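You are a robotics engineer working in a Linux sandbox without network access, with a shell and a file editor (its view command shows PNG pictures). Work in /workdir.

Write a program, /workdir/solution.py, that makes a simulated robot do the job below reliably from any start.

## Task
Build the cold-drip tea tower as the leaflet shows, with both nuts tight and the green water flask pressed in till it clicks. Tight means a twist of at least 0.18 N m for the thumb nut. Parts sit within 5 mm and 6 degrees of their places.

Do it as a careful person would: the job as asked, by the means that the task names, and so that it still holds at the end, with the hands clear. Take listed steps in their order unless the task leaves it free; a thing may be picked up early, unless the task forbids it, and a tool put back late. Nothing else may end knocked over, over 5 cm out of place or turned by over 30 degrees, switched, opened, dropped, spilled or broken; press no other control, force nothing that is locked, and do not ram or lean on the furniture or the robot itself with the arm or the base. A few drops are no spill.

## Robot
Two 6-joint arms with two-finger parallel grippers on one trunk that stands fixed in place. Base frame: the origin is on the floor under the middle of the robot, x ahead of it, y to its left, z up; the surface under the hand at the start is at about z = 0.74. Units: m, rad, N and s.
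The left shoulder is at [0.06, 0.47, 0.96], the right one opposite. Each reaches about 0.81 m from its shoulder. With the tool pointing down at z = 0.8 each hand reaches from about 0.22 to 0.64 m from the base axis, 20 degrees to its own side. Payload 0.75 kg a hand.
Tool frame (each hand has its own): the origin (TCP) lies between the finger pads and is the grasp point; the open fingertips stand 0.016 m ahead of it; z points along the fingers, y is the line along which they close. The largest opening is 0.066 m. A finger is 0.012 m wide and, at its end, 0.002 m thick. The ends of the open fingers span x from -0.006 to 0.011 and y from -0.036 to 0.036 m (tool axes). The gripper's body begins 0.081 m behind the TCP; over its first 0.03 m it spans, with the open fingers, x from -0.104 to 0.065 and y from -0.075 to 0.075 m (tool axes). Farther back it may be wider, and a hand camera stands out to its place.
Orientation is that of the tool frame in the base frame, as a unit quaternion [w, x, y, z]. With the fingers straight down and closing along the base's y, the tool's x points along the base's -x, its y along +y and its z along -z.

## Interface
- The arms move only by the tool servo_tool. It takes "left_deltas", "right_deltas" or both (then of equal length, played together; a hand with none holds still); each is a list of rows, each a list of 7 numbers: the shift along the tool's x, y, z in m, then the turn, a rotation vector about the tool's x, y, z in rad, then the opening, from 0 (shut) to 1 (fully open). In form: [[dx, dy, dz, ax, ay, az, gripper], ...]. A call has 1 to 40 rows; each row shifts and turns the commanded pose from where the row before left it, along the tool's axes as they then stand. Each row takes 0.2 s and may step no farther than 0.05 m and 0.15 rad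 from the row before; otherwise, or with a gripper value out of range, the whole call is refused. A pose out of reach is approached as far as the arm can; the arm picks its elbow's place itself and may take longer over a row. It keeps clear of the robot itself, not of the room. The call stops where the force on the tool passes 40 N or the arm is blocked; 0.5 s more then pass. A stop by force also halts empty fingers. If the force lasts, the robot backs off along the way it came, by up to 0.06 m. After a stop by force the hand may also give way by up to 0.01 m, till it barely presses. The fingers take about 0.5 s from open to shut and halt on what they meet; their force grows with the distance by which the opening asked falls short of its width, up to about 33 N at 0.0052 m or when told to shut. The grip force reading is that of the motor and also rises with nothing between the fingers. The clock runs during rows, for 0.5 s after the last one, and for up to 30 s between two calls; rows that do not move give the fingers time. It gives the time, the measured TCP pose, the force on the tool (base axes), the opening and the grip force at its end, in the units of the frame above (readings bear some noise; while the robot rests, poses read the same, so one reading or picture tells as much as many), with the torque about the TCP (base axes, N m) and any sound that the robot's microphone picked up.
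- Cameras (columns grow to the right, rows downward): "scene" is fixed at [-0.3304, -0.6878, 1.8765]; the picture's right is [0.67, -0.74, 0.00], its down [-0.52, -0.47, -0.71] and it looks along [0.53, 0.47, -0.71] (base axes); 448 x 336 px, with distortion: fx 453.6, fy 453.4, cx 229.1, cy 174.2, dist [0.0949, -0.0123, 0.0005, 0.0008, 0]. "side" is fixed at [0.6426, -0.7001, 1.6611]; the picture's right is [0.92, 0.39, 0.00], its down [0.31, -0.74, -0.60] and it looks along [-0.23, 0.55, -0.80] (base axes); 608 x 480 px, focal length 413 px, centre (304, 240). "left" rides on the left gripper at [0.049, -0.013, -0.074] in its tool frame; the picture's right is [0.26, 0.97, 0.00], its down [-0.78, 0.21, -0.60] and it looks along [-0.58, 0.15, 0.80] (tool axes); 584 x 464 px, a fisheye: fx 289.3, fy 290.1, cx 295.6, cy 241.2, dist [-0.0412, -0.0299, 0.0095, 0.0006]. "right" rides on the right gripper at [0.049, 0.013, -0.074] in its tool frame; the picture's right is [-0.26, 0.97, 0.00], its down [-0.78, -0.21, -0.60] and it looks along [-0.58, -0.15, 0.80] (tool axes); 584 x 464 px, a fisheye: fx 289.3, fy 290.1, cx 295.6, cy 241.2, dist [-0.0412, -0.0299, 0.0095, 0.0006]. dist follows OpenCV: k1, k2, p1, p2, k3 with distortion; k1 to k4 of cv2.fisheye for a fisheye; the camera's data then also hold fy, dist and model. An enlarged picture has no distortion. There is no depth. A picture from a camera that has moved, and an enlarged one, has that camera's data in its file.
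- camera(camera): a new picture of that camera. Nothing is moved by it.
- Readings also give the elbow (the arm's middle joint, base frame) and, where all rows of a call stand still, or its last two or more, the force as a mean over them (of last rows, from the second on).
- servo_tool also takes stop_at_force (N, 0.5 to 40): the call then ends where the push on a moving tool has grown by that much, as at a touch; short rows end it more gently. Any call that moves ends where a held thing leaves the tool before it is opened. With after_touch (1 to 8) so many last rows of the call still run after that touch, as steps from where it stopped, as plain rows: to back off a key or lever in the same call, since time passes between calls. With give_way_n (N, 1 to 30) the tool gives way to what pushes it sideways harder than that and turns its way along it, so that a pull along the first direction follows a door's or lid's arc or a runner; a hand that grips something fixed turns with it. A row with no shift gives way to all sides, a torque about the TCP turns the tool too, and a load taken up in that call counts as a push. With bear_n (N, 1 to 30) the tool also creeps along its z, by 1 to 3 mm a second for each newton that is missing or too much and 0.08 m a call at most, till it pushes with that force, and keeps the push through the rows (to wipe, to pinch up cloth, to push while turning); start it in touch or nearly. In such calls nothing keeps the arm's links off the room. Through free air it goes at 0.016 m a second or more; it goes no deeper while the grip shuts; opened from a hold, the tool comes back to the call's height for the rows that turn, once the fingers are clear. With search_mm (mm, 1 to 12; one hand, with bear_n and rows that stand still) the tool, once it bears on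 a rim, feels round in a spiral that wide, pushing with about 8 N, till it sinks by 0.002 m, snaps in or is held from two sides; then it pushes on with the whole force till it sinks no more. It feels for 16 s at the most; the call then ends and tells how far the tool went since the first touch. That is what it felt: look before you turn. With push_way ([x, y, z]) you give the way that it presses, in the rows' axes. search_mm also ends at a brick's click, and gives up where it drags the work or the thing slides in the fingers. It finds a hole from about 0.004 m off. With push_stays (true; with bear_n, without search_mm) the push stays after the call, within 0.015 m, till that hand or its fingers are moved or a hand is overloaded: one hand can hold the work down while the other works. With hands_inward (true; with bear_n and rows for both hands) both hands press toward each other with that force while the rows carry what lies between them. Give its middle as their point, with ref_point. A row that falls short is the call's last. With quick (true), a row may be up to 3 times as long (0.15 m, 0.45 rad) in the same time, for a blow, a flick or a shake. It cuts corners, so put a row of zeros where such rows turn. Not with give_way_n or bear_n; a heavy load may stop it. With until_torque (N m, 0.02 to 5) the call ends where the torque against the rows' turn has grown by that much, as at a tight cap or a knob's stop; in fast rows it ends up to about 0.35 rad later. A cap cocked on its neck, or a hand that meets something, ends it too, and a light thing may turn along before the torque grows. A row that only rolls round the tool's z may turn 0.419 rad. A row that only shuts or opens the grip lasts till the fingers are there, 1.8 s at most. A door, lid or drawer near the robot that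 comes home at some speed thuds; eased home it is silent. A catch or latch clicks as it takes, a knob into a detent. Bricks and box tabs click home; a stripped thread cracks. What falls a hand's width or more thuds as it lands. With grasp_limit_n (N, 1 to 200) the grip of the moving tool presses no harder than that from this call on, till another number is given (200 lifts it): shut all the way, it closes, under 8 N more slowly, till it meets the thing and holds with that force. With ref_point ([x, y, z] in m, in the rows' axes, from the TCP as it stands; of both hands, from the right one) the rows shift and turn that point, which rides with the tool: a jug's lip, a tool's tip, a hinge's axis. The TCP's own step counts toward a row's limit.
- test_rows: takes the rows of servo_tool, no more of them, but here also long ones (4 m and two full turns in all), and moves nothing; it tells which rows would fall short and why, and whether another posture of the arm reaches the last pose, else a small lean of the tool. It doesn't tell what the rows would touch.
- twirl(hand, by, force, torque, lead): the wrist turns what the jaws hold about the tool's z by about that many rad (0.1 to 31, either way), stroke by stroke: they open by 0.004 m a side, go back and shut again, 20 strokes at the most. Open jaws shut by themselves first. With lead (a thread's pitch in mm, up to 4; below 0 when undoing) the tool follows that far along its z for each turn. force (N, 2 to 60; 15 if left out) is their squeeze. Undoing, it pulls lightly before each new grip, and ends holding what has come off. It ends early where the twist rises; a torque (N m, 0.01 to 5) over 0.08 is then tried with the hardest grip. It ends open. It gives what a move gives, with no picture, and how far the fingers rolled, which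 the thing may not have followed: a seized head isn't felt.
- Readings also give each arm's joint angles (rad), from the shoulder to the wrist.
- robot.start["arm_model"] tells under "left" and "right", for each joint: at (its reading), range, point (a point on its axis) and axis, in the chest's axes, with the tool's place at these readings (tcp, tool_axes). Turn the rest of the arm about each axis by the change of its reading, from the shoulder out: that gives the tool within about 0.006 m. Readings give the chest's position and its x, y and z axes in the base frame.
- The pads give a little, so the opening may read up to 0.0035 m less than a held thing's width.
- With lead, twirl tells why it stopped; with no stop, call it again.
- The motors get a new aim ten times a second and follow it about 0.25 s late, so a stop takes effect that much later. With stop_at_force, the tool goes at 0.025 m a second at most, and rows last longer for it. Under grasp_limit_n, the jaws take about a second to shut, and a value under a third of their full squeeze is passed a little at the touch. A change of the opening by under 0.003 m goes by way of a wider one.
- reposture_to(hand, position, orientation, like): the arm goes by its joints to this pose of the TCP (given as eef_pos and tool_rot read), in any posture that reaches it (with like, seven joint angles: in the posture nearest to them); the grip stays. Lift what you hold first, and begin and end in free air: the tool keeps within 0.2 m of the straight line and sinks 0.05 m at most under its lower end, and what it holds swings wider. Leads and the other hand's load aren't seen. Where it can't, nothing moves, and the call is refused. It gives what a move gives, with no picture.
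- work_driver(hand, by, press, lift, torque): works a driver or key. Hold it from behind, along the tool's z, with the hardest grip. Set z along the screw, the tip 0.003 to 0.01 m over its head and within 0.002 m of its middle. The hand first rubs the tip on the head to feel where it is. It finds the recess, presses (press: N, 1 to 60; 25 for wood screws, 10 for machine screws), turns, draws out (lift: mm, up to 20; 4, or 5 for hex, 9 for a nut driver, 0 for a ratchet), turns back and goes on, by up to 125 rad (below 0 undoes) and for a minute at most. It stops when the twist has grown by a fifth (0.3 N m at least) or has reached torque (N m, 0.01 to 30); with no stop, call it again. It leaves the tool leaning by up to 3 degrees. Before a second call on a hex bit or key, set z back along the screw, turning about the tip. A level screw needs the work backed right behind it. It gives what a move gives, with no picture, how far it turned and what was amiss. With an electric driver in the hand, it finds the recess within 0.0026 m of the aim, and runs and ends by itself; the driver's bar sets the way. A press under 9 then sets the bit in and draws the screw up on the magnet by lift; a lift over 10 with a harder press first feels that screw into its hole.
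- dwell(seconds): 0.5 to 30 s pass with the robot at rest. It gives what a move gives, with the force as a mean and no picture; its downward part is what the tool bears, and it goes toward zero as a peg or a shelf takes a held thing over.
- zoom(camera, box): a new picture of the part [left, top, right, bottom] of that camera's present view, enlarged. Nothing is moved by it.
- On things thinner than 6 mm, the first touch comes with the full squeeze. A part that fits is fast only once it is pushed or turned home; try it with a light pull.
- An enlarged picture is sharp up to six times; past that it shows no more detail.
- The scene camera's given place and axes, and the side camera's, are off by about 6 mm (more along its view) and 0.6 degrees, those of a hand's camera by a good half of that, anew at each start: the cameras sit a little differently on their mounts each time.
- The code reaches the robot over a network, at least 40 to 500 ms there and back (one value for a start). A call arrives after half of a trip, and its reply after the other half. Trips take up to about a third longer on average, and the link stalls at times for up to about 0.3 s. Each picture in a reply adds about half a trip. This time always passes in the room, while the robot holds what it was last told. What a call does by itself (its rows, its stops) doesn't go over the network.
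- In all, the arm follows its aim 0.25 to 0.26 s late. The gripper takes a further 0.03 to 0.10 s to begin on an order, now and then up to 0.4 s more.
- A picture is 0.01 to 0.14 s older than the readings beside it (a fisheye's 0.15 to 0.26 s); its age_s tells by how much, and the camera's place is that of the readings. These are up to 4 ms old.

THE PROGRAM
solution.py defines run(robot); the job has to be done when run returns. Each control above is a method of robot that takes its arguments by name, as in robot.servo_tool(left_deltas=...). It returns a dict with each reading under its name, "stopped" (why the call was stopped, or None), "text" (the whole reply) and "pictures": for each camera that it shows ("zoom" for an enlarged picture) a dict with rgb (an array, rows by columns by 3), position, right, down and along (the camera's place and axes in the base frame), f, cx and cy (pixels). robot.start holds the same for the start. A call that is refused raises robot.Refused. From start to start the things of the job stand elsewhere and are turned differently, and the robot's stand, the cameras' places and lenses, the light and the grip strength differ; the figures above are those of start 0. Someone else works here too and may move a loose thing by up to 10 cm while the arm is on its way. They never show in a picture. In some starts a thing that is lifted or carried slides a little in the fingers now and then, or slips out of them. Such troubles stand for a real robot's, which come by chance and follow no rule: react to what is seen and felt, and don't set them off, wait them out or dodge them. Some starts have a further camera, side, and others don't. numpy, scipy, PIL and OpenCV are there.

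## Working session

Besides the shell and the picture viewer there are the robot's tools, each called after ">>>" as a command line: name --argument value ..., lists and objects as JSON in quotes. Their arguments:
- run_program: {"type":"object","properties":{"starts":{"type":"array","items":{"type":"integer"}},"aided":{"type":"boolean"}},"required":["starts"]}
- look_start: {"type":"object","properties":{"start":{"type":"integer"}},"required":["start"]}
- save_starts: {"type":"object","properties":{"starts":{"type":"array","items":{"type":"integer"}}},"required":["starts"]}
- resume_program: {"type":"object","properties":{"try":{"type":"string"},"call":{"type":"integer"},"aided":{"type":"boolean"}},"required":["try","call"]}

Start 0 reads:
time: 0.0
left_eef_pos: [0.4021, 0.2218, 0.9974]
left_tool_rot: [-0.005, 0.0, 1.0, 0.003]
left_force: [0.2, -0.3, 0.4]
left_moment: [0.0, 0.02, 0.0]
left_finger_gap: 0.0661
left_grasp_force: 0.0
left_joint angles: [0.628, 0.236, 0.0, 1.471, 0.002, 1.447, 0.625]
left_elbow: [0.1636, 0.3974, 1.239]
right_eef_pos: [0.2759, -0.0897, 1.0551]
right_tool_rot: [-0.003, -0.002, 1.0, -0.004]
right_force: [0.9, -0.3, -0.2]
right_moment: [-0.03, 0.02, -0.01]
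right_finger_gap: 0.0662
right_grasp_force: 0.2
right_joint angles: [1.054, 0.281, 0.0, 1.213, 0.0, 1.658, 1.051]
right_elbow: [0.1313, -0.3504, 1.2363]
chest position: [-0.0001, 0.0, 0.96]
chest axes: [[1.0, 0.0004, 0.0], [-0.0004, 1.0, 0.0], [0.0, 0.0, 1.0]]
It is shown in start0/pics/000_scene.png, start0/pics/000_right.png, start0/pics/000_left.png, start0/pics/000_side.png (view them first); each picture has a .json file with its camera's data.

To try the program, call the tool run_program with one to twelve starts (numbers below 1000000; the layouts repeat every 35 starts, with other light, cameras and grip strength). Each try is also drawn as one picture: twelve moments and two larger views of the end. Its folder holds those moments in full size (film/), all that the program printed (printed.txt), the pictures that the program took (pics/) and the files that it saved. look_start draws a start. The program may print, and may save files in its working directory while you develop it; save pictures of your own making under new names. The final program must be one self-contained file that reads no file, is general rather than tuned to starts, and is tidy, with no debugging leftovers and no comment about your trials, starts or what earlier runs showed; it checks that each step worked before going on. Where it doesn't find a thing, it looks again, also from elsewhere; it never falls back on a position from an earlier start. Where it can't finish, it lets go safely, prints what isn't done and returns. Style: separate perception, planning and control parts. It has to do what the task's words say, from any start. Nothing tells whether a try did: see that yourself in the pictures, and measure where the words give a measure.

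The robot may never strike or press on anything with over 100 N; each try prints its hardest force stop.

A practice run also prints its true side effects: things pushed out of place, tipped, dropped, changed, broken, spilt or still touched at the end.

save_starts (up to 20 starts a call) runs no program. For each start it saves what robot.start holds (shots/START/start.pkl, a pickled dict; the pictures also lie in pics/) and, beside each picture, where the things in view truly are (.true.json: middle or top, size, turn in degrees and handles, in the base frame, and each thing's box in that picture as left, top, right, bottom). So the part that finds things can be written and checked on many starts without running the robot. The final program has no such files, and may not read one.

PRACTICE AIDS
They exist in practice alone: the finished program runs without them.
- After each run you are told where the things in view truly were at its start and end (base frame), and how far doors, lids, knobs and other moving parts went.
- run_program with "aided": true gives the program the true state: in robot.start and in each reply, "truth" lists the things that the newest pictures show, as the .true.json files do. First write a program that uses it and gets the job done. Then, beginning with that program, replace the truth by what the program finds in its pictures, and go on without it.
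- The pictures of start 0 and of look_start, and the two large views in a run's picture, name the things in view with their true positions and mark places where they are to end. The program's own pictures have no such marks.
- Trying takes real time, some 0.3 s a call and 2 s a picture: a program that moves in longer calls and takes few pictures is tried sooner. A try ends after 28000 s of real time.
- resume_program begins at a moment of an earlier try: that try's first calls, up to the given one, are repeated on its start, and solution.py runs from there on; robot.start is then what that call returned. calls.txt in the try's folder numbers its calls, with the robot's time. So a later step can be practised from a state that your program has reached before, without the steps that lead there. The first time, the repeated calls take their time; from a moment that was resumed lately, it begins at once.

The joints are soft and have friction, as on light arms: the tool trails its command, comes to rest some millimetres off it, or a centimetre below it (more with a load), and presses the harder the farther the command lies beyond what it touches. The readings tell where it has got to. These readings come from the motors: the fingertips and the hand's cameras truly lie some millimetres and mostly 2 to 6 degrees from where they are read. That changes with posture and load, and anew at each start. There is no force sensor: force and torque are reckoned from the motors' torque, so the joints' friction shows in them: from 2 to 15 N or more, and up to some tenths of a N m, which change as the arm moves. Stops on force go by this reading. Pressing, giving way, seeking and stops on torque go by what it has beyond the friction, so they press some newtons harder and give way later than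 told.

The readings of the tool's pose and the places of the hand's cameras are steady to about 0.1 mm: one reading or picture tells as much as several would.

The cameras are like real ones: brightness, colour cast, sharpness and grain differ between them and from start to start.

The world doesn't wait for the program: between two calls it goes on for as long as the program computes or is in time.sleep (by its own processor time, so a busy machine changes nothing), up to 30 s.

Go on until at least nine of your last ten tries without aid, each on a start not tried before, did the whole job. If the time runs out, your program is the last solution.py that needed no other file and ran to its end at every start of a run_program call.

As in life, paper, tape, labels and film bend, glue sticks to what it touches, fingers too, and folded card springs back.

```bash
cd /workdir; ls -laR . | head -50; nproc; free -g; python3 -c "import cv2, scipy, numpy; print(cv2.__version__, scipy.__version__, numpy.__version__)"; pip list 2>/dev/null
```

```text
.:
total 16
drwxr-xr-x  4 agent agent 4096 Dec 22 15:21 .
drwxr-xr-x 22 root  root  4096 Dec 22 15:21 ..
drwxr-xr-x  2 agent agent 4096 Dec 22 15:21 pics
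drwxr-xr-x  3 agent agent 4096 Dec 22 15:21 start0

./pics:
total 8
drwxr-xr-x 2 agent agent 4096 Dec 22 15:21 .
drwxr-xr-x 4 agent agent 4096 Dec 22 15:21 ..

./start0:
total 12
drwxr-xr-x 3 agent agent 4096 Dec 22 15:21 .
drwxr-xr-x 4 agent agent 4096 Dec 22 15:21 ..
drwxr-xr-x 2 agent agent 4096 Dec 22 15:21 pics

./start0/pics:
total 1312
drwxr-xr-x 2 agent agent   4096 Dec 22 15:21 .
drwxr-xr-x 3 agent agent   4096 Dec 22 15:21 ..
-rw-r--r-- 1 agent agent    275 Jan  1  1970 000_left.json
-rw-r--r-- 1 agent agent 349020 Jan  1  1970 000_left.png
-rw-r--r-- 1 agent agent    276 Jan  1  1970 000_right.json
-rw-r--r-- 1 agent agent 351953 Jan  1  1970 000_right.png
-rw-r--r-- 1 agent agent    277 Jan  1  1970 000_scene.json
-rw-r--r-- 1 agent agent 222407 Jan  1  1970 000_scene.png
-rw-r--r-- 1 agent agent    198 Jan  1  1970 000_side.json
-rw-r--r-- 1 agent agent 385565 Jan  1  1970 000_side.png
2
               total        used        free      shared  buff/cache   available
Mem:               3           0           3           0           0           3
Swap:              0           0           0
4.12.0 1.16.1 2.3.5
```

View /workdir/start0/pics/000_scene.png

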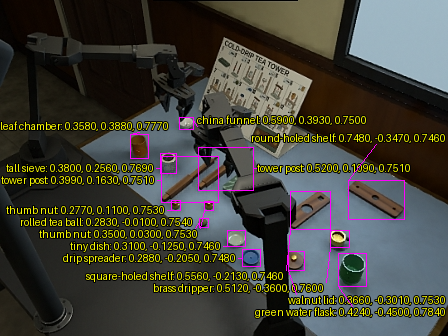

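View /workdir/start0/pics/000_side.png

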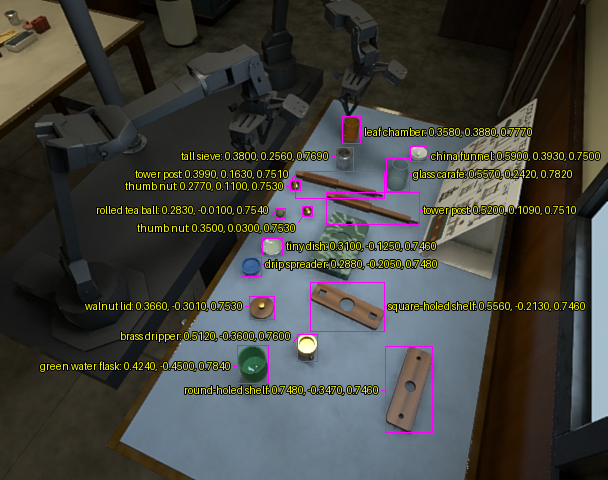

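View /workdir/start0/pics/000_left.png

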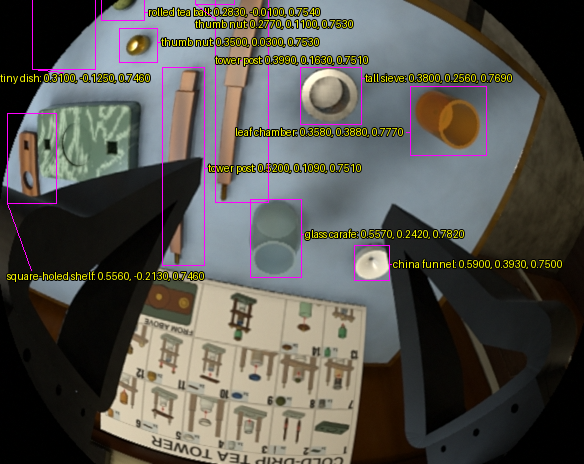

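View /workdir/start0/pics/000_right.png

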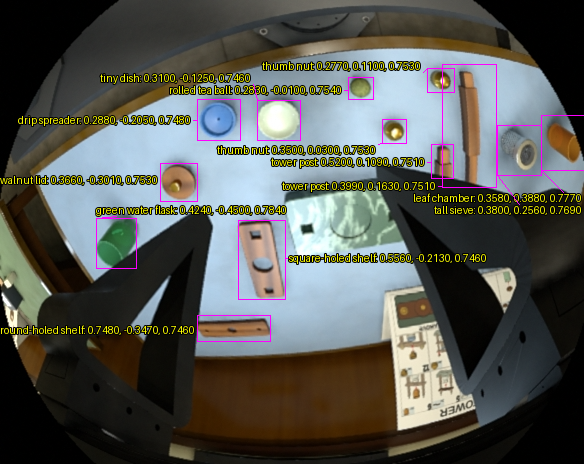

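>>> save_starts --starts '[0,1,2,3,4,5,6,7,8,9,10,11,12,13,14,15,16,17,18,19]'

```text
shots/0: start.pkl, pics/000_scene.true.json, pics/000_right.true.json, pics/000_left.true.json, pics/000_side.true.json
shots/1: start.pkl, pics/000_scene.true.json, pics/000_right.true.json, pics/000_left.true.json, pics/000_side.true.json
shots/2: start.pkl, pics/000_scene.true.json, pics/000_right.true.json, pics/000_left.true.json, pics/000_side.true.json
shots/3: start.pkl, pics/000_scene.true.json, pics/000_right.true.json, pics/000_left.true.json, pics/000_side.true.json
shots/4: start.pkl, pics/000_scene.true.json, pics/000_right.true.json, pics/000_left.true.json, pics/000_side.true.json
shots/5: start.pkl, pics/000_scene.true.json, pics/000_right.true.json, pics/000_left.true.json, pics/000_side.true.json
shots/6: start.pkl, pics/000_scene.true.json, pics/000_right.true.json, pics/000_left.true.json, pics/000_side.true.json
shots/7: start.pkl, pics/000_scene.true.json, pics/000_right.true.json, pics/000_left.true.json, pics/000_side.true.json
shots/8: start.pkl, pics/000_scene.true.json, pics/000_right.true.json, pics/000_left.true.json, pics/000_side.true.json
shots/9: start.pkl, pics/000_scene.true.json, pics/000_right.true.json, pics/000_left.true.json, pics/000_side.true.json
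shots/10: start.pkl, pics/000_scene.true.json, pics/000_right.true.json, pics/000_left.true.json, pics/000_side.true.json
shots/11: start.pkl, pics/000_scene.true.json, pics/000_right.true.json, pics/000_left.true.json, pics/000_side.true.json
shots/12: start.pkl, pics/000_scene.true.json, pics/000_right.true.json, pics/000_left.true.json, pics/000_side.true.json
shots/13: start.pkl, pics/000_scene.true.json, pics/000_right.true.json, pics/000_left.true.json, pics/000_side.true.json
shots/14: start.pkl, pics/000_scene.true.json, pics/000_right.true.json, pics/000_left.true.json, pics/000_side.true.json
shots/15: start.pkl, pics/000_scene.true.json, pics/000_right.true.json, pics/000_left.true.json, pics/000_side.true.json
shots/16: start.pkl, pics/000_scene.true.json, pics/000_right.true.json, pics/000_left.true.json, pics/000_side.true.json
shots/17: start.pkl, pics/000_scene.true.json, pics/000_right.true.json, pics/000_left.true.json, pics/000_side.true.json
shots/18: start.pkl, pics/000_scene.true.json, pics/000_right.true.json, pics/000_left.true.json, pics/000_side.true.json
shots/19: start.pkl, pics/000_scene.true.json, pics/000_right.true.json, pics/000_left.true.json, pics/000_side.true.json
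```

```bash
cd /workdir; cat start0/pics/*.json; ls -R shots | head -30; cat shots/0/pics/*side.true.json
```

```text
{"position": [0.3535, 0.2092, 1.0716], "right": [-0.2561, 0.9666, 0.0096], "down": [0.7811, 0.2011, 0.5911], "along": [0.5695, 0.1588, -0.8066], "f": 289.3, "cx": 295.6, "cy": 241.2, "fy": 290.1, "dist": [-0.0412, -0.0299, 0.0095, 0.0006], "model": "fisheye", "age_s": 0.213}{"position": [0.228, -0.0774, 1.1298], "right": [0.2519, 0.9677, -0.0087], "down": [0.7794, -0.1976, 0.5945], "along": [0.5736, -0.1565, -0.804], "f": 289.3, "cx": 295.6, "cy": 241.2, "fy": 290.1, "dist": [-0.0412, -0.0299, 0.0095, 0.0006], "model": "fisheye", "age_s": 0.182}{"position": [-0.3304, -0.6878, 1.8765], "right": [0.6703, -0.7421, 0.0], "down": [-0.5237, -0.473, -0.7086], "along": [0.5258, 0.4749, -0.7056], "f": 453.6, "cx": 229.1, "cy": 174.2, "fy": 453.4, "dist": [0.0949, -0.0123, 0.0005, 0.0008, 0], "model": "radial", "age_s": 0.114}{"position": [0.6426, -0.7001, 1.6611], "right": [0.9226, 0.3857, 0.0], "down": [0.3088, -0.7386, -0.5993], "along": [-0.2311, 0.5529, -0.8005], "f": 412.9, "cx": 304.0, "cy": 240.0, "age_s": 0.113}shots:
0
1
10
11
12
13
14
15
16
17
18
19
2
3
4
5
6
7
8
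9

shots/0:
pics
start.pkl

shots/0/pics:
000_left.json
000_left.png
000_left.true.json
{"time_s": 0.0, "things": [{"name": "tower post", "centre": [0.52, 0.109, 0.751], "size": [0.022, 0.022, 0.277], "yaw": -90.0, "tilt": 90, "foot_top_z": [0.74, 0.762], "box": [326, 192, 419, 224]}, {"name": "tower post", "centre": [0.399, 0.163, 0.751], "size": [0.022, 0.022, 0.277], "yaw": -87.0, "tilt": 90, "foot_top_z": [0.74, 0.762], "box": [295, 171, 384, 198]}, {"name": "square-holed shelf", "centre": [0.556, -0.213, 0.746], "size": [0.18, 0.056, 0.012], "yaw": -6.0, "tilt": 0, "foot_top_z": [0.74, 0.752], "box": [310, 282, 384, 331]}, {"name": "round-holed shelf", "centre": [0.748, -0.347, 0.746], "size": [0.18, 0.056, 0.012], "yaw": 88.0, "tilt": 0, "foot_top_z": [0.74, 0.752], "box": [385, 346, 432, 432]}, {"name": "glass carafe", "centre": [0.557, 0.242, 0.782], "size": [0.061, 0.061, 0.085], "yaw": -56.0, "tilt": 0, "foot_top_z": [0.74, 0.825], "box": [386, 158, 409, 191]}, {"name": "china funnel", "centre": [0.59, 0.393, 0.75], "size": [0.054, 0.054, 0.02], "yaw": 40.0, "tilt": 0, "foot_top_z": [0.74, 0.76], "box": [410, 146, 427, 161]}, {"name": "leaf chamber", "centre": [0.358, 0.388, 0.777], "size": [0.054, 0.054, 0.075], "yaw": -94.0, "tilt": 0, "foot_top_z": [0.74, 0.815], "box": [342, 116, 360, 143]}, {"name": "tall sieve", "centre": [0.38, 0.256, 0.769], "size": [0.054, 0.054, 0.058], "yaw": 75.0, "tilt": 0, "foot_top_z": [0.74, 0.798], "box": [335, 147, 353, 171]}, {"name": "rolled tea ball", "centre": [0.283, -0.01, 0.754], "size": [0.027, 0.027, 0.027], "yaw": 6.0, "tilt": 0, "foot_top_z": [0.74, 0.767], "box": [275, 208, 285, 218]}, {"name": "drip spreader", "centre": [0.288, -0.205, 0.748], "size": [0.052, 0.052, 0.017], "yaw": 169.0, "tilt": 0, "foot_top_z": [0.74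, 0.757], "box": [241, 257, 261, 276]}, {"name": "brass dripper", "centre": [0.512, -0.36, 0.76], "size": [0.044, 0.056, 0.04], "yaw": 42.0, "tilt": 0, "foot_top_z": [0.74, 0.78], "box": [297, 334, 317, 361]}, {"name": "walnut lid", "centre": [0.366, -0.301, 0.753], "size": [0.06, 0.06, 0.027], "yaw": -100.0, "tilt": 0, "foot_top_z": [0.74, 0.767], "box": [249, 296, 274, 319]}, {"name": "thumb nut", "centre": [0.277, 0.11, 0.753], "size": [0.028, 0.027, 0.026], "yaw": 85.0, "tilt": 0, "foot_top_z": [0.74, 0.766], "box": [290, 180, 300, 190]}, {"name": "thumb nut", "centre": [0.35, 0.03, 0.753], "size": [0.028, 0.027, 0.026], "yaw": -177.0, "tilt": 0, "foot_top_z": [0.74, 0.766], "box": [302, 206, 312, 216]}, {"name": "green water flask", "centre": [0.424, -0.45, 0.784], "size": [0.06, 0.06, 0.088], "yaw": 112.0, "tilt": 0, "foot_top_z": [0.74, 0.828], "box": [237, 345, 268, 383]}, {"name": "tiny dish", "centre": [0.31, -0.125, 0.746], "size": [0.056, 0.053, 0.012], "yaw": -90.0, "tilt": 0, "foot_top_z": [0.74, 0.752], "box": [262, 238, 282, 255]}]}
```

```bash
cd /workdir; python3 -c "
import pickle
d=pickle.load(open('shots/0/start.pkl','rb'))
for k,v in d.items():
    if k=='pictures':
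        for c,p in v.items(): print(c,{a:(b if a!='rgb' else (b.shape,b.dtype)) for a,b in p.items()})
    else: print(k,v)
"
cat > solution.py <<'E'
def run(robot):
    print([m for m in dir(robot)])
    r=robot.zoom(camera='scene',box=[195,30,315,135])
    print(r['text'])
    print({k:(v if k!='rgb' else v.shape) for k,v in r['pictures']['zoom'].items()})
    r=robot.zoom(camera='scene',box=[210,35,270,90])
    r=robot.zoom(camera='scene',box=[250,50,310,110])
    r=robot.zoom(camera='left',box=[100,270,370,464])
    print(r['text'])
    print({k:(v if k!='rgb' else v.shape) for k,v in r['pictures']['zoom'].items()})
    r=robot.zoom(camera='left',box=[230,340,370,464])
    r=robot.zoom(camera='left',box=[100,320,240,464])
    r=robot.zoom(camera='left',box=[130,275,260,360])
    r=robot.zoom(camera='left',box=[240,285,370,380])
E
```

```text
stopped None
text time: 0.0
left_eef_pos: [0.4021, 0.2218, 0.9974]
left_tool_rot: [-0.005, 0.0, 1.0, 0.003]
left_force: [0.2, -0.3, 0.4]
left_moment: [0.0, 0.02, 0.0]
left_finger_gap: 0.0661
left_grasp_force: 0.0
left_joint angles: [0.628, 0.236, 0.0, 1.471, 0.002, 1.447, 0.625]
left_elbow: [0.1636, 0.3974, 1.239]
right_eef_pos: [0.2759, -0.0897, 1.0551]
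right_tool_rot: [-0.003, -0.002, 1.0, -0.004]
right_force: [0.9, -0.3, -0.2]
right_moment: [-0.03, 0.02, -0.01]
right_finger_gap: 0.0662
right_grasp_force: 0.2
right_joint angles: [1.054, 0.281, 0.0, 1.213, 0.0, 1.658, 1.051]
right_elbow: [0.1313, -0.3504, 1.2363]
chest position: [-0.0001, 0.0, 0.96]
chest axes: [[1.0, 0.0004, 0.0], [-0.0004, 1.0, 0.0], [0.0, 0.0, 1.0]]
time 0.0
left_eef_pos [0.4021, 0.2218, 0.9974]
left_tool_rot [-0.005, 0.0, 1.0, 0.003]
left_force [0.2, -0.3, 0.4]
left_moment [0.0, 0.02, 0.0]
left_finger_gap 0.0661
left_grasp_force 0.0
left_joint angles [0.628, 0.236, 0.0, 1.471, 0.002, 1.447, 0.625]
left_elbow [0.1636, 0.3974, 1.239]
right_eef_pos [0.2759, -0.0897, 1.0551]
right_tool_rot [-0.003, -0.002, 1.0, -0.004]
right_force [0.9, -0.3, -0.2]
right_moment [-0.03, 0.02, -0.01]
right_finger_gap 0.0662
right_grasp_force 0.2
right_joint angles [1.054, 0.281, 0.0, 1.213, 0.0, 1.658, 1.051]
right_elbow [0.1313, -0.3504, 1.2363]
chest position [-0.0001, 0.0, 0.96]
chest axes [[1.0, 0.0004, 0.0], [-0.0004, 1.0, 0.0], [0.0, 0.0, 1.0]]
scene {'position': array([-0.3304, -0.6878,  1.8765]), 'right': array([ 0.6703, -0.7421,  0.    ]), 'down': array([-0.5237, -0.473 , -0.7086]), 'along': array([ 0.5258,  0.4749, -0.7056]), 'f': 453.6, 'cx': 229.1, 'cy': 174.2, 'fy': 453.4, 'dist': array([ 0.0949, -0.0123,  0.0005,  0.0008,  0.    ]), 'model': 'radial', 'age_s': 0.114, 'rgb': ((336, 448, 3), dtype('uint8'))}
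right {'position': array([ 0.228 , -0.0774,  1.1298]), 'right': array([ 0.2519,  0.9677, -0.0087]), 'down': array([ 0.7794, -0.1976,  0.5945]), 'along': array([ 0.5736, -0.1565, -0.804 ]), 'f': 289.3, 'cx': 295.6, 'cy': 241.2, 'fy': 290.1, 'dist': array([-0.0412, -0.0299,  0.0095,  0.0006]), 'model': 'fisheye', 'age_s': 0.182, 'rgb': ((464, 584, 3), dtype('uint8'))}
left {'position': array([0.3535, 0.2092, 1.0716]), 'right': array([-0.2561,  0.9666,  0.0096]), 'down': array([0.7811, 0.2011, 0.5911]), 'along': array([ 0.5695,  0.1588, -0.8066]), 'f': 289.3, 'cx': 295.6, 'cy': 241.2, 'fy': 290.1, 'dist': array([-0.0412, -0.0299,  0.0095,  0.0006]), 'model': 'fisheye', 'age_s': 0.213, 'rgb': ((464, 584, 3), dtype('uint8'))}
side {'position': array([ 0.6426, -0.7001,  1.6611]), 'right': array([0.9226, 0.3857, 0.    ]), 'down': array([ 0.3088, -0.7386, -0.5993]), 'along': array([-0.2311,  0.5529, -0.8005]), 'f': 412.9, 'cx': 304.0, 'cy': 240.0, 'age_s': 0.113, 'rgb': ((480, 608, 3), dtype('uint8'))}
arm_model {'left': {'at': [0.62762, 0.23579, 0.0, 1.47096, 0.00087, 1.44705, 0.6257], 'range': [[-3.05433, 3.05433], [-1.81514, 1.22173], [0.0, 0.0], [0.03491, 3.10669], [-3.05433, 3.05433], [-1.8326, 2.19911], [-3.05433, 3.05433]], 'point': [[0.06, 0.47, -0.048], [0.06, 0.47, 0.0], [0.06, 0.47, 0.0], [0.1636, 0.3949, 0.2778], [0.324, 0.2785, 0.2507], [0.4042, 0.2203, 0.2372], [0.4031, 0.221, 0.1324]], 'axis': [[0.0, 0.0, -1.0], [0.5872, 0.8095, 0.0], [0.0, 0.0, 0.0], [0.5872, 0.8095, 0.0], [-0.802, 0.5817, 0.1354], [0.5871, 0.8095, -0.0009], [0.0104, -0.0064, 0.9999]], 'slides': [False, False, False, False, False, False, False], 'tcp': [0.4022, 0.2216, 0.0374], 'tool_axes': [[-1.0, 0.0009, 0.0096], [0.001, 1.0, 0.0064], [-0.0096, 0.0064, -0.9999]]}, 'right': {'at': [1.05418, 0.28013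, 0.0, 1.21353, 0.00052, 1.65876, 1.05069], 'range': [[-3.05433, 3.05433], [-1.81514, 1.22173], [0.0, 0.0], [0.03491, 3.10669], [-3.05433, 3.05433], [-1.8326, 2.19911], [-3.05433, 3.05433]], 'point': [[0.06, -0.47, -0.0481], [0.06, -0.47, 0.0], [0.06, -0.47, 0.0], [0.1292, -0.3481, 0.2718], [0.2277, -0.1747, 0.2872], [0.277, -0.088, 0.2949], [0.2764, -0.089, 0.1902]], 'axis': [[0.0, 0.0, 1.0], [-0.8695, 0.494, 0.0], [0.0, 0.0, 0.0], [-0.8695, 0.494, 0.0], [0.4925, 0.8669, 0.077], [-0.8695, 0.4939, 0.0006], [-0.006, -0.0093, -0.9999]], 'slides': [False, False, False, False, False, False, False], 'tcp': [0.2759, -0.0899, 0.0952], 'tool_axes': [[-1.0, -0.0027, 0.0052], [-0.0028, 1.0, -0.0093], [-0.0052, -0.0093, -0.9999]]}}
```

>>> run_program --starts '[0]' --aided true

```text
start 0: the program ran to its end; ended at 2 s after 8 calls; force stops 0; side effects: none; picture: runs/002_start0/film.png
truly, at the start (base frame, m): tower post middle [0.52, 0.109, 0.751], turned -90.0 degrees; tower post middle [0.399, 0.163, 0.751], turned -87.0 degrees; square-holed shelf middle [0.556, -0.213, 0.746], turned -6.0 degrees; round-holed shelf middle [0.748, -0.347, 0.746], turned 88.0 degrees; glass carafe middle [0.557, 0.242, 0.782], turned -56.0 degrees; china funnel middle [0.59, 0.393, 0.75], turned 40.0 degrees; leaf chamber middle [0.358, 0.388, 0.777], turned -94.0 degrees; tall sieve middle [0.38, 0.256, 0.769], turned 75.0 degrees; rolled tea ball middle [0.283, -0.01, 0.754], turned 6.0 degrees; drip spreader middle [0.288, -0.205, 0.748], turned 169.0 degrees; brass dripper middle [0.512, -0.36, 0.76], turned 42.0 degrees; walnut lid middle [0.366, -0.301, 0.753], turned -100.0 degrees; thumb nut middle [0.277, 0.11, 0.753], turned 85.0 degrees;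 thumb nut middle [0.35, 0.03, 0.753], turned -177.0 degrees; green water flask middle [0.424, -0.45, 0.784], turned 112.0 degrees; tiny dish middle [0.31, -0.125, 0.746], turned -90.0 degrees
truly, at the end (base frame, m): tower post middle [0.52, 0.109, 0.751], turned -90.0 degrees; tower post middle [0.399, 0.163, 0.751], turned -87.0 degrees; square-holed shelf middle [0.556, -0.213, 0.746], turned -6.0 degrees; round-holed shelf middle [0.748, -0.347, 0.746], turned 88.0 degrees; glass carafe middle [0.557, 0.242, 0.782], turned -56.0 degrees; china funnel middle [0.59, 0.393, 0.75], turned 40.0 degrees; leaf chamber middle [0.358, 0.388, 0.777], turned -94.0 degrees; tall sieve middle [0.38, 0.256, 0.769], turned 75.0 degrees; rolled tea ball middle [0.283, -0.01, 0.754], turned 6.0 degrees; drip spreader middle [0.288, -0.205, 0.748], turned 169.0 degrees; brass dripper middle [0.512, -0.36, 0.76], turned 42.0 degrees; walnut lid middle [0.366, -0.301, 0.753], turned -100.0 degrees; thumb nut middle [0.277, 0.11, 0.753], turned 85.0 degrees; thumb nut middle [0.35, 0.03, 0.753], turned -177.0 degrees; green water flask middle [0.424, -0.45, 0.784], turned 112.0 degrees; tiny dish middle [0.31, -0.125, 0.746], turned -90.0 degrees
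['Refused', '__class__', '__delattr__', '__dict__', '__dir__', '__doc__', '__eq__', '__firstlineno__', '__format__', '__ge__', '__getattr__', '__getattribute__', '__getstate__', '__gt__', '__hash__', '__init__', '__init_subclass__', '__le__', '__lt__', '__module__', '__ne__', '__new__', '__reduce__', '__reduce_ex__', '__repr__', '__setattr__', '__sizeof__', '__static_attributes__', '__str__', '__subclasshook__', '__weakref__', '_answer', '_n', 'start']
3.20 times; it has an f, cx and cy of its own
{'position': array([-0.3304, -0.6878,  1.8765]), 'right': array([ 0.6703, -0.7421,  0.    ]), 'down': array([-0.5237, -0.473 , -0.7086]), 'along': array([ 0.5258,  0.4749, -0.7056]), 'f': 1452.5, 'cx': 141.6, 'cy': 457.7, 'age_s': 0.065, 'rgb': (333, 448, 3)}
1.20 times; it has an f, cx and cy of its own
{'position': array([0.3537, 0.2091, 1.0715]), 'right': array([-0.2552,  0.9668,  0.0113]), 'down': array([0.7804, 0.1991, 0.5928]), 'along': array([ 0.5709,  0.16  , -0.8053]), 'f': 347.2, 'cx': 459.7, 'cy': 13.0, 'age_s': 0.235, 'rgb': (584, 584, 3)}
```

```bash
cd /workdir; ls -R runs; cat runs/002_start0/calls.txt; python3 -c "
from PIL import Image
import glob
fs=sorted(glob.glob('runs/002_start0/pics/*zoom.png'))
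W=Image.new('RGB',(584*3,584*2))
for i,f in enumerate(fs[3:]):
    W.paste(Image.open(f).rotate(180),(584*(i%3),584*(i//3)))
W.paste(Image.open(fs[0]),(584*2,584))
W.save('/tmp/a.png')
"
```

```text
runs:
002_start0

runs/002_start0:
calls.txt
film
film.png
pics
printed.txt
solution.py

runs/002_start0/film:
00_0s.png
01_0s.png
02_0s.png
03_0s.png
04_0s.png
05_0s.png
06_2s.png
07_2s.png
08_2s.png
09_2s.png
10_2s.png
11_2s.png

runs/002_start0/pics:
000_left.json
000_left.png
000_right.json
000_right.png
000_scene.json
000_scene.png
000_side.json
000_side.png
001_zoom.json
001_zoom.png
002_zoom.json
002_zoom.png
003_zoom.json
003_zoom.png
004_zoom.json
004_zoom.png
005_zoom.json
005_zoom.png
006_zoom.json
006_zoom.png
007_zoom.json
007_zoom.png
008_zoom.json
008_zoom.png
1 0.1 s zoom
2 0.4 s zoom
3 0.7 s zoom
4 1.0 s zoom
5 1.3 s zoom
6 1.6 s zoom
7 1.9 s zoom
8 2.2 s zoom
```

View /tmp/a.png

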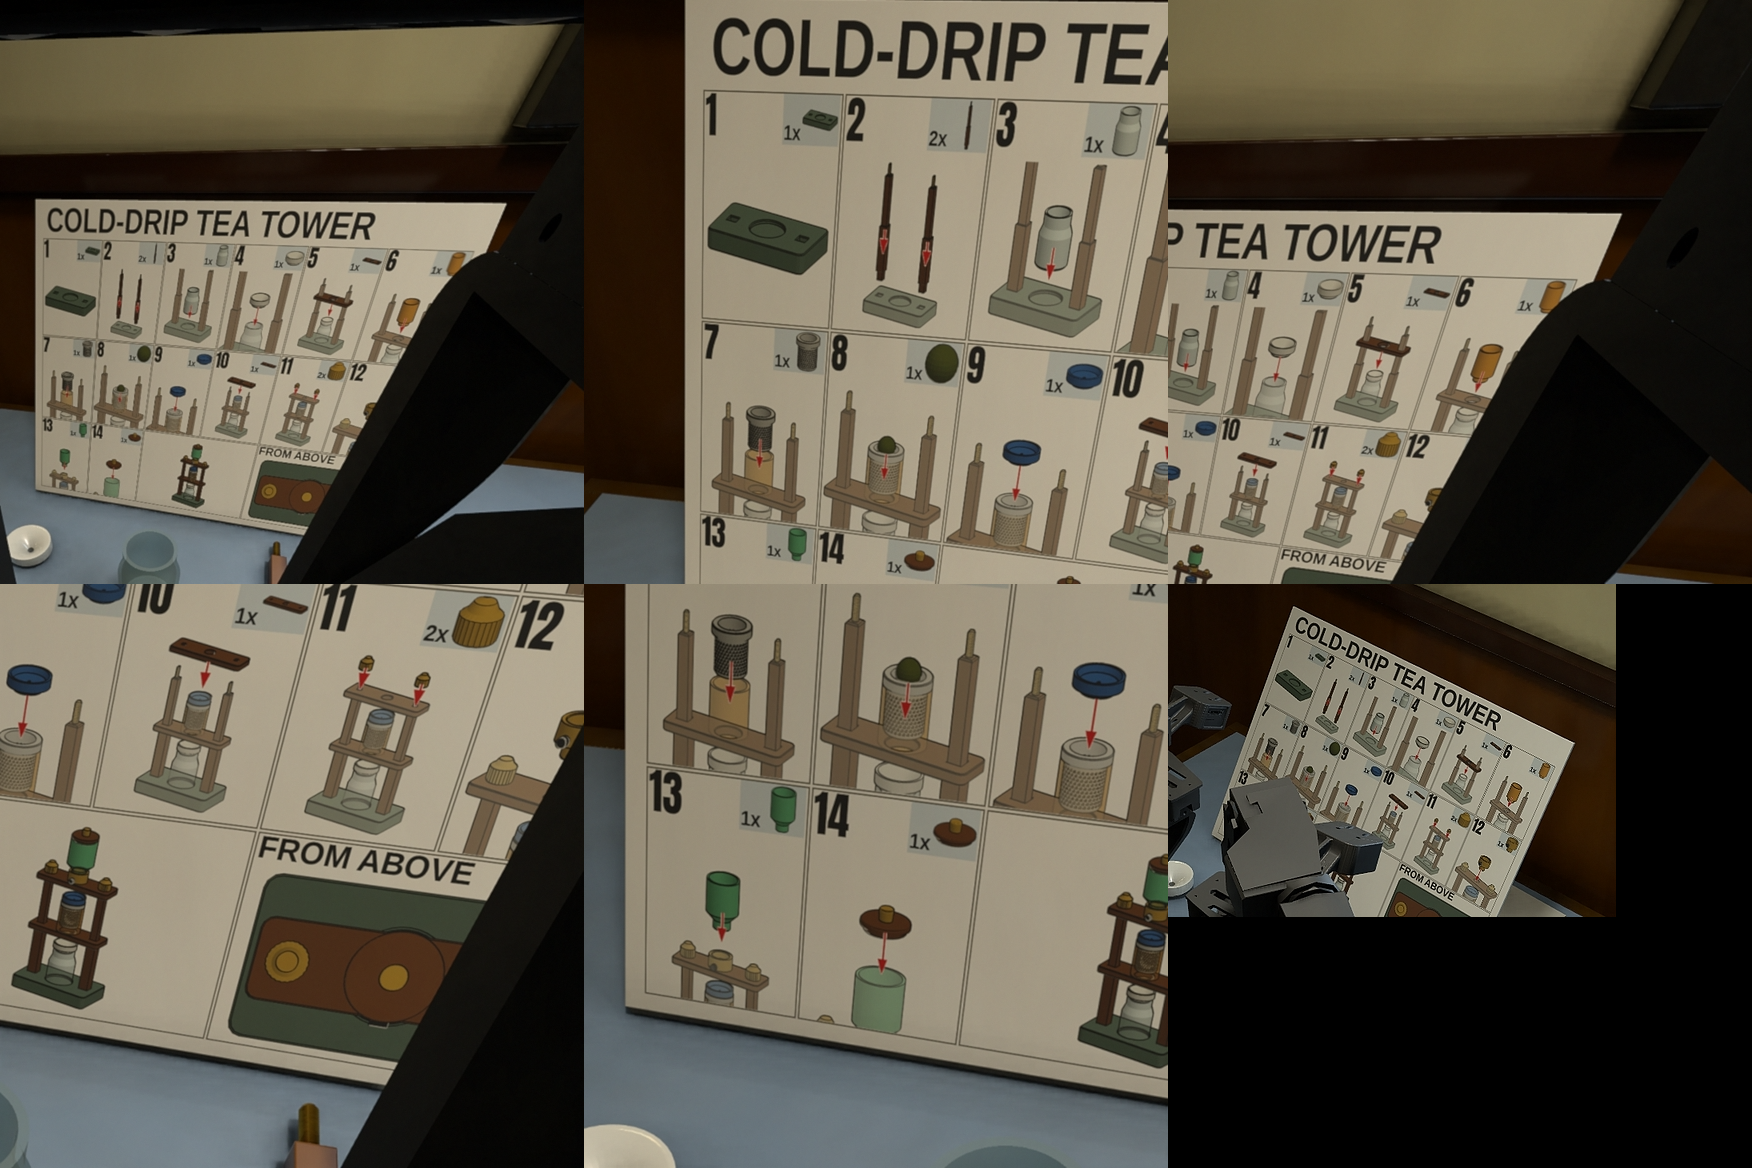

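```bash
cd /workdir; python3 -c "
from PIL import Image
import glob,json,pickle
W=Image.new('RGB',(608*3,480*3))
for i in range(9):
    d=pickle.load(open(f'shots/{i+1}/start.pkl','rb'))
    W.paste(Image.fromarray(d['pictures']['side']['rgb']),(608*(i%3),480*(i//3)))
W.save('/tmp/a.png')
from collections import defaultdict
D=defaultdict(list)
for i in range(20):
    d=pickle.load(open(f'shots/{i}/start.pkl','rb'))
    print(i,d['left_eef_pos'],d['right_eef_pos'],d['chest position'],d['chest axes'][0],d['pictures']['scene']['position'],d['pictures']['side']['position'],d['pictures']['left']['f'],d['pictures']['left']['rgb'].shape)
    seen={}
    for f in glob.glob(f'shots/{i}/pics/*.true.json'):
        for t in json.load(open(f))['things']: seen[(t['name'],tuple(t['centre']))]=t
    for t in seen.values(): D[t['name']].append((i,t))
for n,l in D.items():
    import numpy as np
    c=np.array([t['centre'] for i,t in l])
    print(n,len(l),c.min(0),c.max(0),set(tuple(t['size']) for i,t in l),set(t['tilt'] for i,t in l))
"
```

```text
0 [0.4021, 0.2218, 0.9974] [0.2759, -0.0897, 1.0551] [-0.0001, 0.0, 0.96] [1.0, 0.0004, 0.0] [-0.3304 -0.6878  1.8765] [ 0.6426 -0.7001  1.6611] 289.3 (464, 584, 3)
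1 [0.3483, 0.2322, 1.013] [0.2856, -0.0494, 1.0474] [0.0001, -0.0001, 0.96] [1.0, 0.0004, 0.0] [0.24   0.5774 1.6833] [-0.016   1.2855  1.9884] 289.3 (464, 584, 3)
2 [0.3089, 0.1738, 1.0826] [0.3383, -0.1038, 1.0275] [0.0001, 0.0, 0.9601] [1.0, 0.0004, 0.0] [-0.1849  0.8259  2.2294] [0.8082 0.422  1.6639] 289.3 (464, 584, 3)
3 [0.3374, 0.1089, 1.0434] [0.3141, -0.1634, 1.0632] [-0.0001, -0.0, 0.96] [1.0, 0.0, 0.0] [ 0.1091 -0.7327  1.5763] [0.83   0.5964 1.9299] 289.3 (464, 584, 3)
4 [0.3261, 0.1376, 1.0097] [0.3613, -0.2099, 0.9854] [-0.0, 0.0001, 0.9602] [1.0, 0.0, 0.0] [ 0.2655 -0.7836  1.4818] [0.396  0.7089 1.4817] 289.3 (464, 584, 3)
5 [0.2868, 0.0454, 1.0494] [0.3678, -0.3484, 1.0127] [0.0, -0.0, 0.96] [1.0, 0.0, 0.0] [-0.4307  0.7052  1.648 ] [-0.9653  1.239   2.1371] 289.3 (464, 584, 3)
6 [0.3498, 0.055, 1.0053] [0.3613, -0.2892, 0.988] [0.0001, -0.0, 0.9599] [1.0, 0.0, 0.0] [ 0.3275 -0.8682  1.535 ] [ 0.9238 -0.8007  1.9733] 289.3 (464, 584, 3)
7 [0.2819, 0.0692, 1.0598] [0.3714, -0.1915, 0.9803] [-0.0001, -0.0001, 0.96] [1.0, 0.0004, 0.0] [-0.2496  0.6573  2.3101] [ 0.65   -0.9024  1.9897] 289.3 (464, 584, 3)
8 [0.2756, 0.0913, 1.075] [0.3996, -0.218, 1.0012] [-0.0001, -0.0003, 0.9599] [1.0, 0.0, 0.0] [0.2717 0.718  1.499 ] [0.6248 1.245  2.0591] 289.3 (464, 584, 3)
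9 [0.2622, 0.1249, 1.0814] [0.3223, -0.1466, 1.0224] [-0.0, 0.0001, 0.96] [1.0, 0.0, 0.0] [0.0883 0.8765 1.4405] [-0.2375 -0.4685  1.4406] 289.3 (464, 584, 3)
10 [0.2637, 0.1216, 1.0748] [0.3253, -0.1395, 1.0237] [-0.0001, -0.0001, 0.9601] [1.0, 0.0, 0.0] [0.6125 0.7319 1.5664] [-0.3782 -1.0042  2.0462] 289.3 (464, 584, 3)
11 [0.3772, 0.1813, 0.9961] [0.3275, -0.1346, 1.0099] [-0.0002, 0.0001, 0.9601] [1.0, 0.0, 0.0] [0.2222 0.7312 1.4256] [ 0.6943 -0.7225  1.4257] 289.3 (464, 584, 3)
12 [0.3438, 0.0849, 1.0136] [0.3816, -0.1708, 0.9889] [0.0001, 0.0003, 0.9599] [1.0, 0.0, 0.0] [0.1753 0.5177 1.6941] [-0.2317 -0.6513  1.9223] 289.3 (464, 584, 3)
13 [0.3313, 0.1257, 0.9881] [0.3961, -0.2206, 0.9849] [0.0001, -0.0, 0.9601] [1.0, 0.0, 0.0] [0.7586 0.5856 1.5885] [-0.2679  0.7581  1.7477] 289.3 (464, 584, 3)
14 [0.3296, 0.1313, 1.0506] [0.327, -0.1362, 1.0385] [-0.0001, 0.0, 0.9598] [1.0, 0.0, 0.0] [0.2273 0.8868 1.4514] [ 0.0271 -0.35    1.7343] 289.3 (464, 584, 3)
15 [0.3465, 0.0738, 1.0285] [0.3115, -0.1683, 1.0512] [0.0001, -0.0001, 0.96] [1.0, 0.0004, 0.0] [ 0.1114 -0.7927  1.4701] [0.8288 0.5523 1.9702] 289.3 (464, 584, 3)
16 [0.3347, 0.1142, 0.9871] [0.338, -0.2466, 1.0715] [0.0001, -0.0, 0.96] [1.0, 0.0004, 0.0] [0.6434 0.6546 1.6605] [-0.124  -0.8352  1.9092] 289.3 (464, 584, 3)
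17 [0.344, 0.0823, 0.9943] [0.4145, -0.2683, 1.0185] [-0.0002, 0.0001, 0.96] [1.0, 0.0, 0.0] [0.1393 0.4966 1.723 ] [ 0.1299 -0.4884  1.7231] 289.3 (464, 584, 3)
18 [0.3165, 0.1592, 1.0552] [0.3711, -0.1932, 0.9914] [-0.0002, 0.0001, 0.96] [1.0, 0.0, 0.0] [0.1768 0.8161 1.3887] [0.756  0.6289 1.5332] 289.3 (464, 584, 3)
19 [0.3389, 0.1017, 0.9938] [0.3161, -0.1602, 1.0687] [-0.0, 0.0001, 0.9598] [1.0, 0.0004, 0.0] [ 0.8345 -0.5391  1.7399] [ 0.0152 -0.9732  1.8767] 289.3 (464, 584, 3)
tower post 40 [ 0.399 -0.003  0.751] [0.587 0.252 0.751] {(0.022, 0.022, 0.277)} {90}
square-holed shelf 20 [ 0.43  -0.438  0.746] [ 0.733 -0.101  0.746] {(0.18, 0.056, 0.012)} {0}
round-holed shelf 20 [ 0.465 -0.436  0.746] [ 0.748 -0.185  0.746] {(0.18, 0.056, 0.012)} {0}
glass carafe 20 [ 0.284 -0.008  0.782] [0.659 0.507 0.782] {(0.061, 0.061, 0.085)} {0}
china funnel 20 [ 0.293 -0.026  0.75 ] [0.628 0.447 0.75 ] {(0.054, 0.054, 0.02)} {0}
leaf chamber 20 [0.314 0.2   0.777] [0.643 0.468 0.777] {(0.054, 0.054, 0.075)} {0}
tall sieve 20 [ 0.316 -0.074  0.769] [0.59  0.542 0.769] {(0.054, 0.054, 0.058)} {0}
rolled tea ball 20 [ 0.281 -0.365  0.752] [0.608 0.344 0.754] {(0.027, 0.027, 0.027)} {0, 90}
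drip spreader 20 [ 0.272 -0.482  0.748] [ 0.553 -0.026  0.748] {(0.052, 0.052, 0.017)} {0}
brass dripper 20 [ 0.261 -0.562  0.76 ] [0.649 0.083 0.76 ] {(0.044, 0.056, 0.04)} {0}
walnut lid 20 [ 0.279 -0.565  0.753] [ 0.724 -0.165  0.753] {(0.06, 0.06, 0.027)} {0}
thumb nut 40 [ 0.273 -0.382  0.753] [0.657 0.305 0.753] {(0.028, 0.027, 0.026)} {0}
green water flask 20 [ 0.29  -0.605  0.784] [ 0.758 -0.07   0.784] {(0.06, 0.06, 0.088)} {0}
tiny dish 19 [ 0.31  -0.225  0.746] [ 0.41  -0.025  0.746] {(0.056, 0.053, 0.012)} {0}
marble plinth 1 [ 0.48  -0.05   0.755] [ 0.48  -0.05   0.755] {(0.19, 0.11, 0.03)} {0}
```

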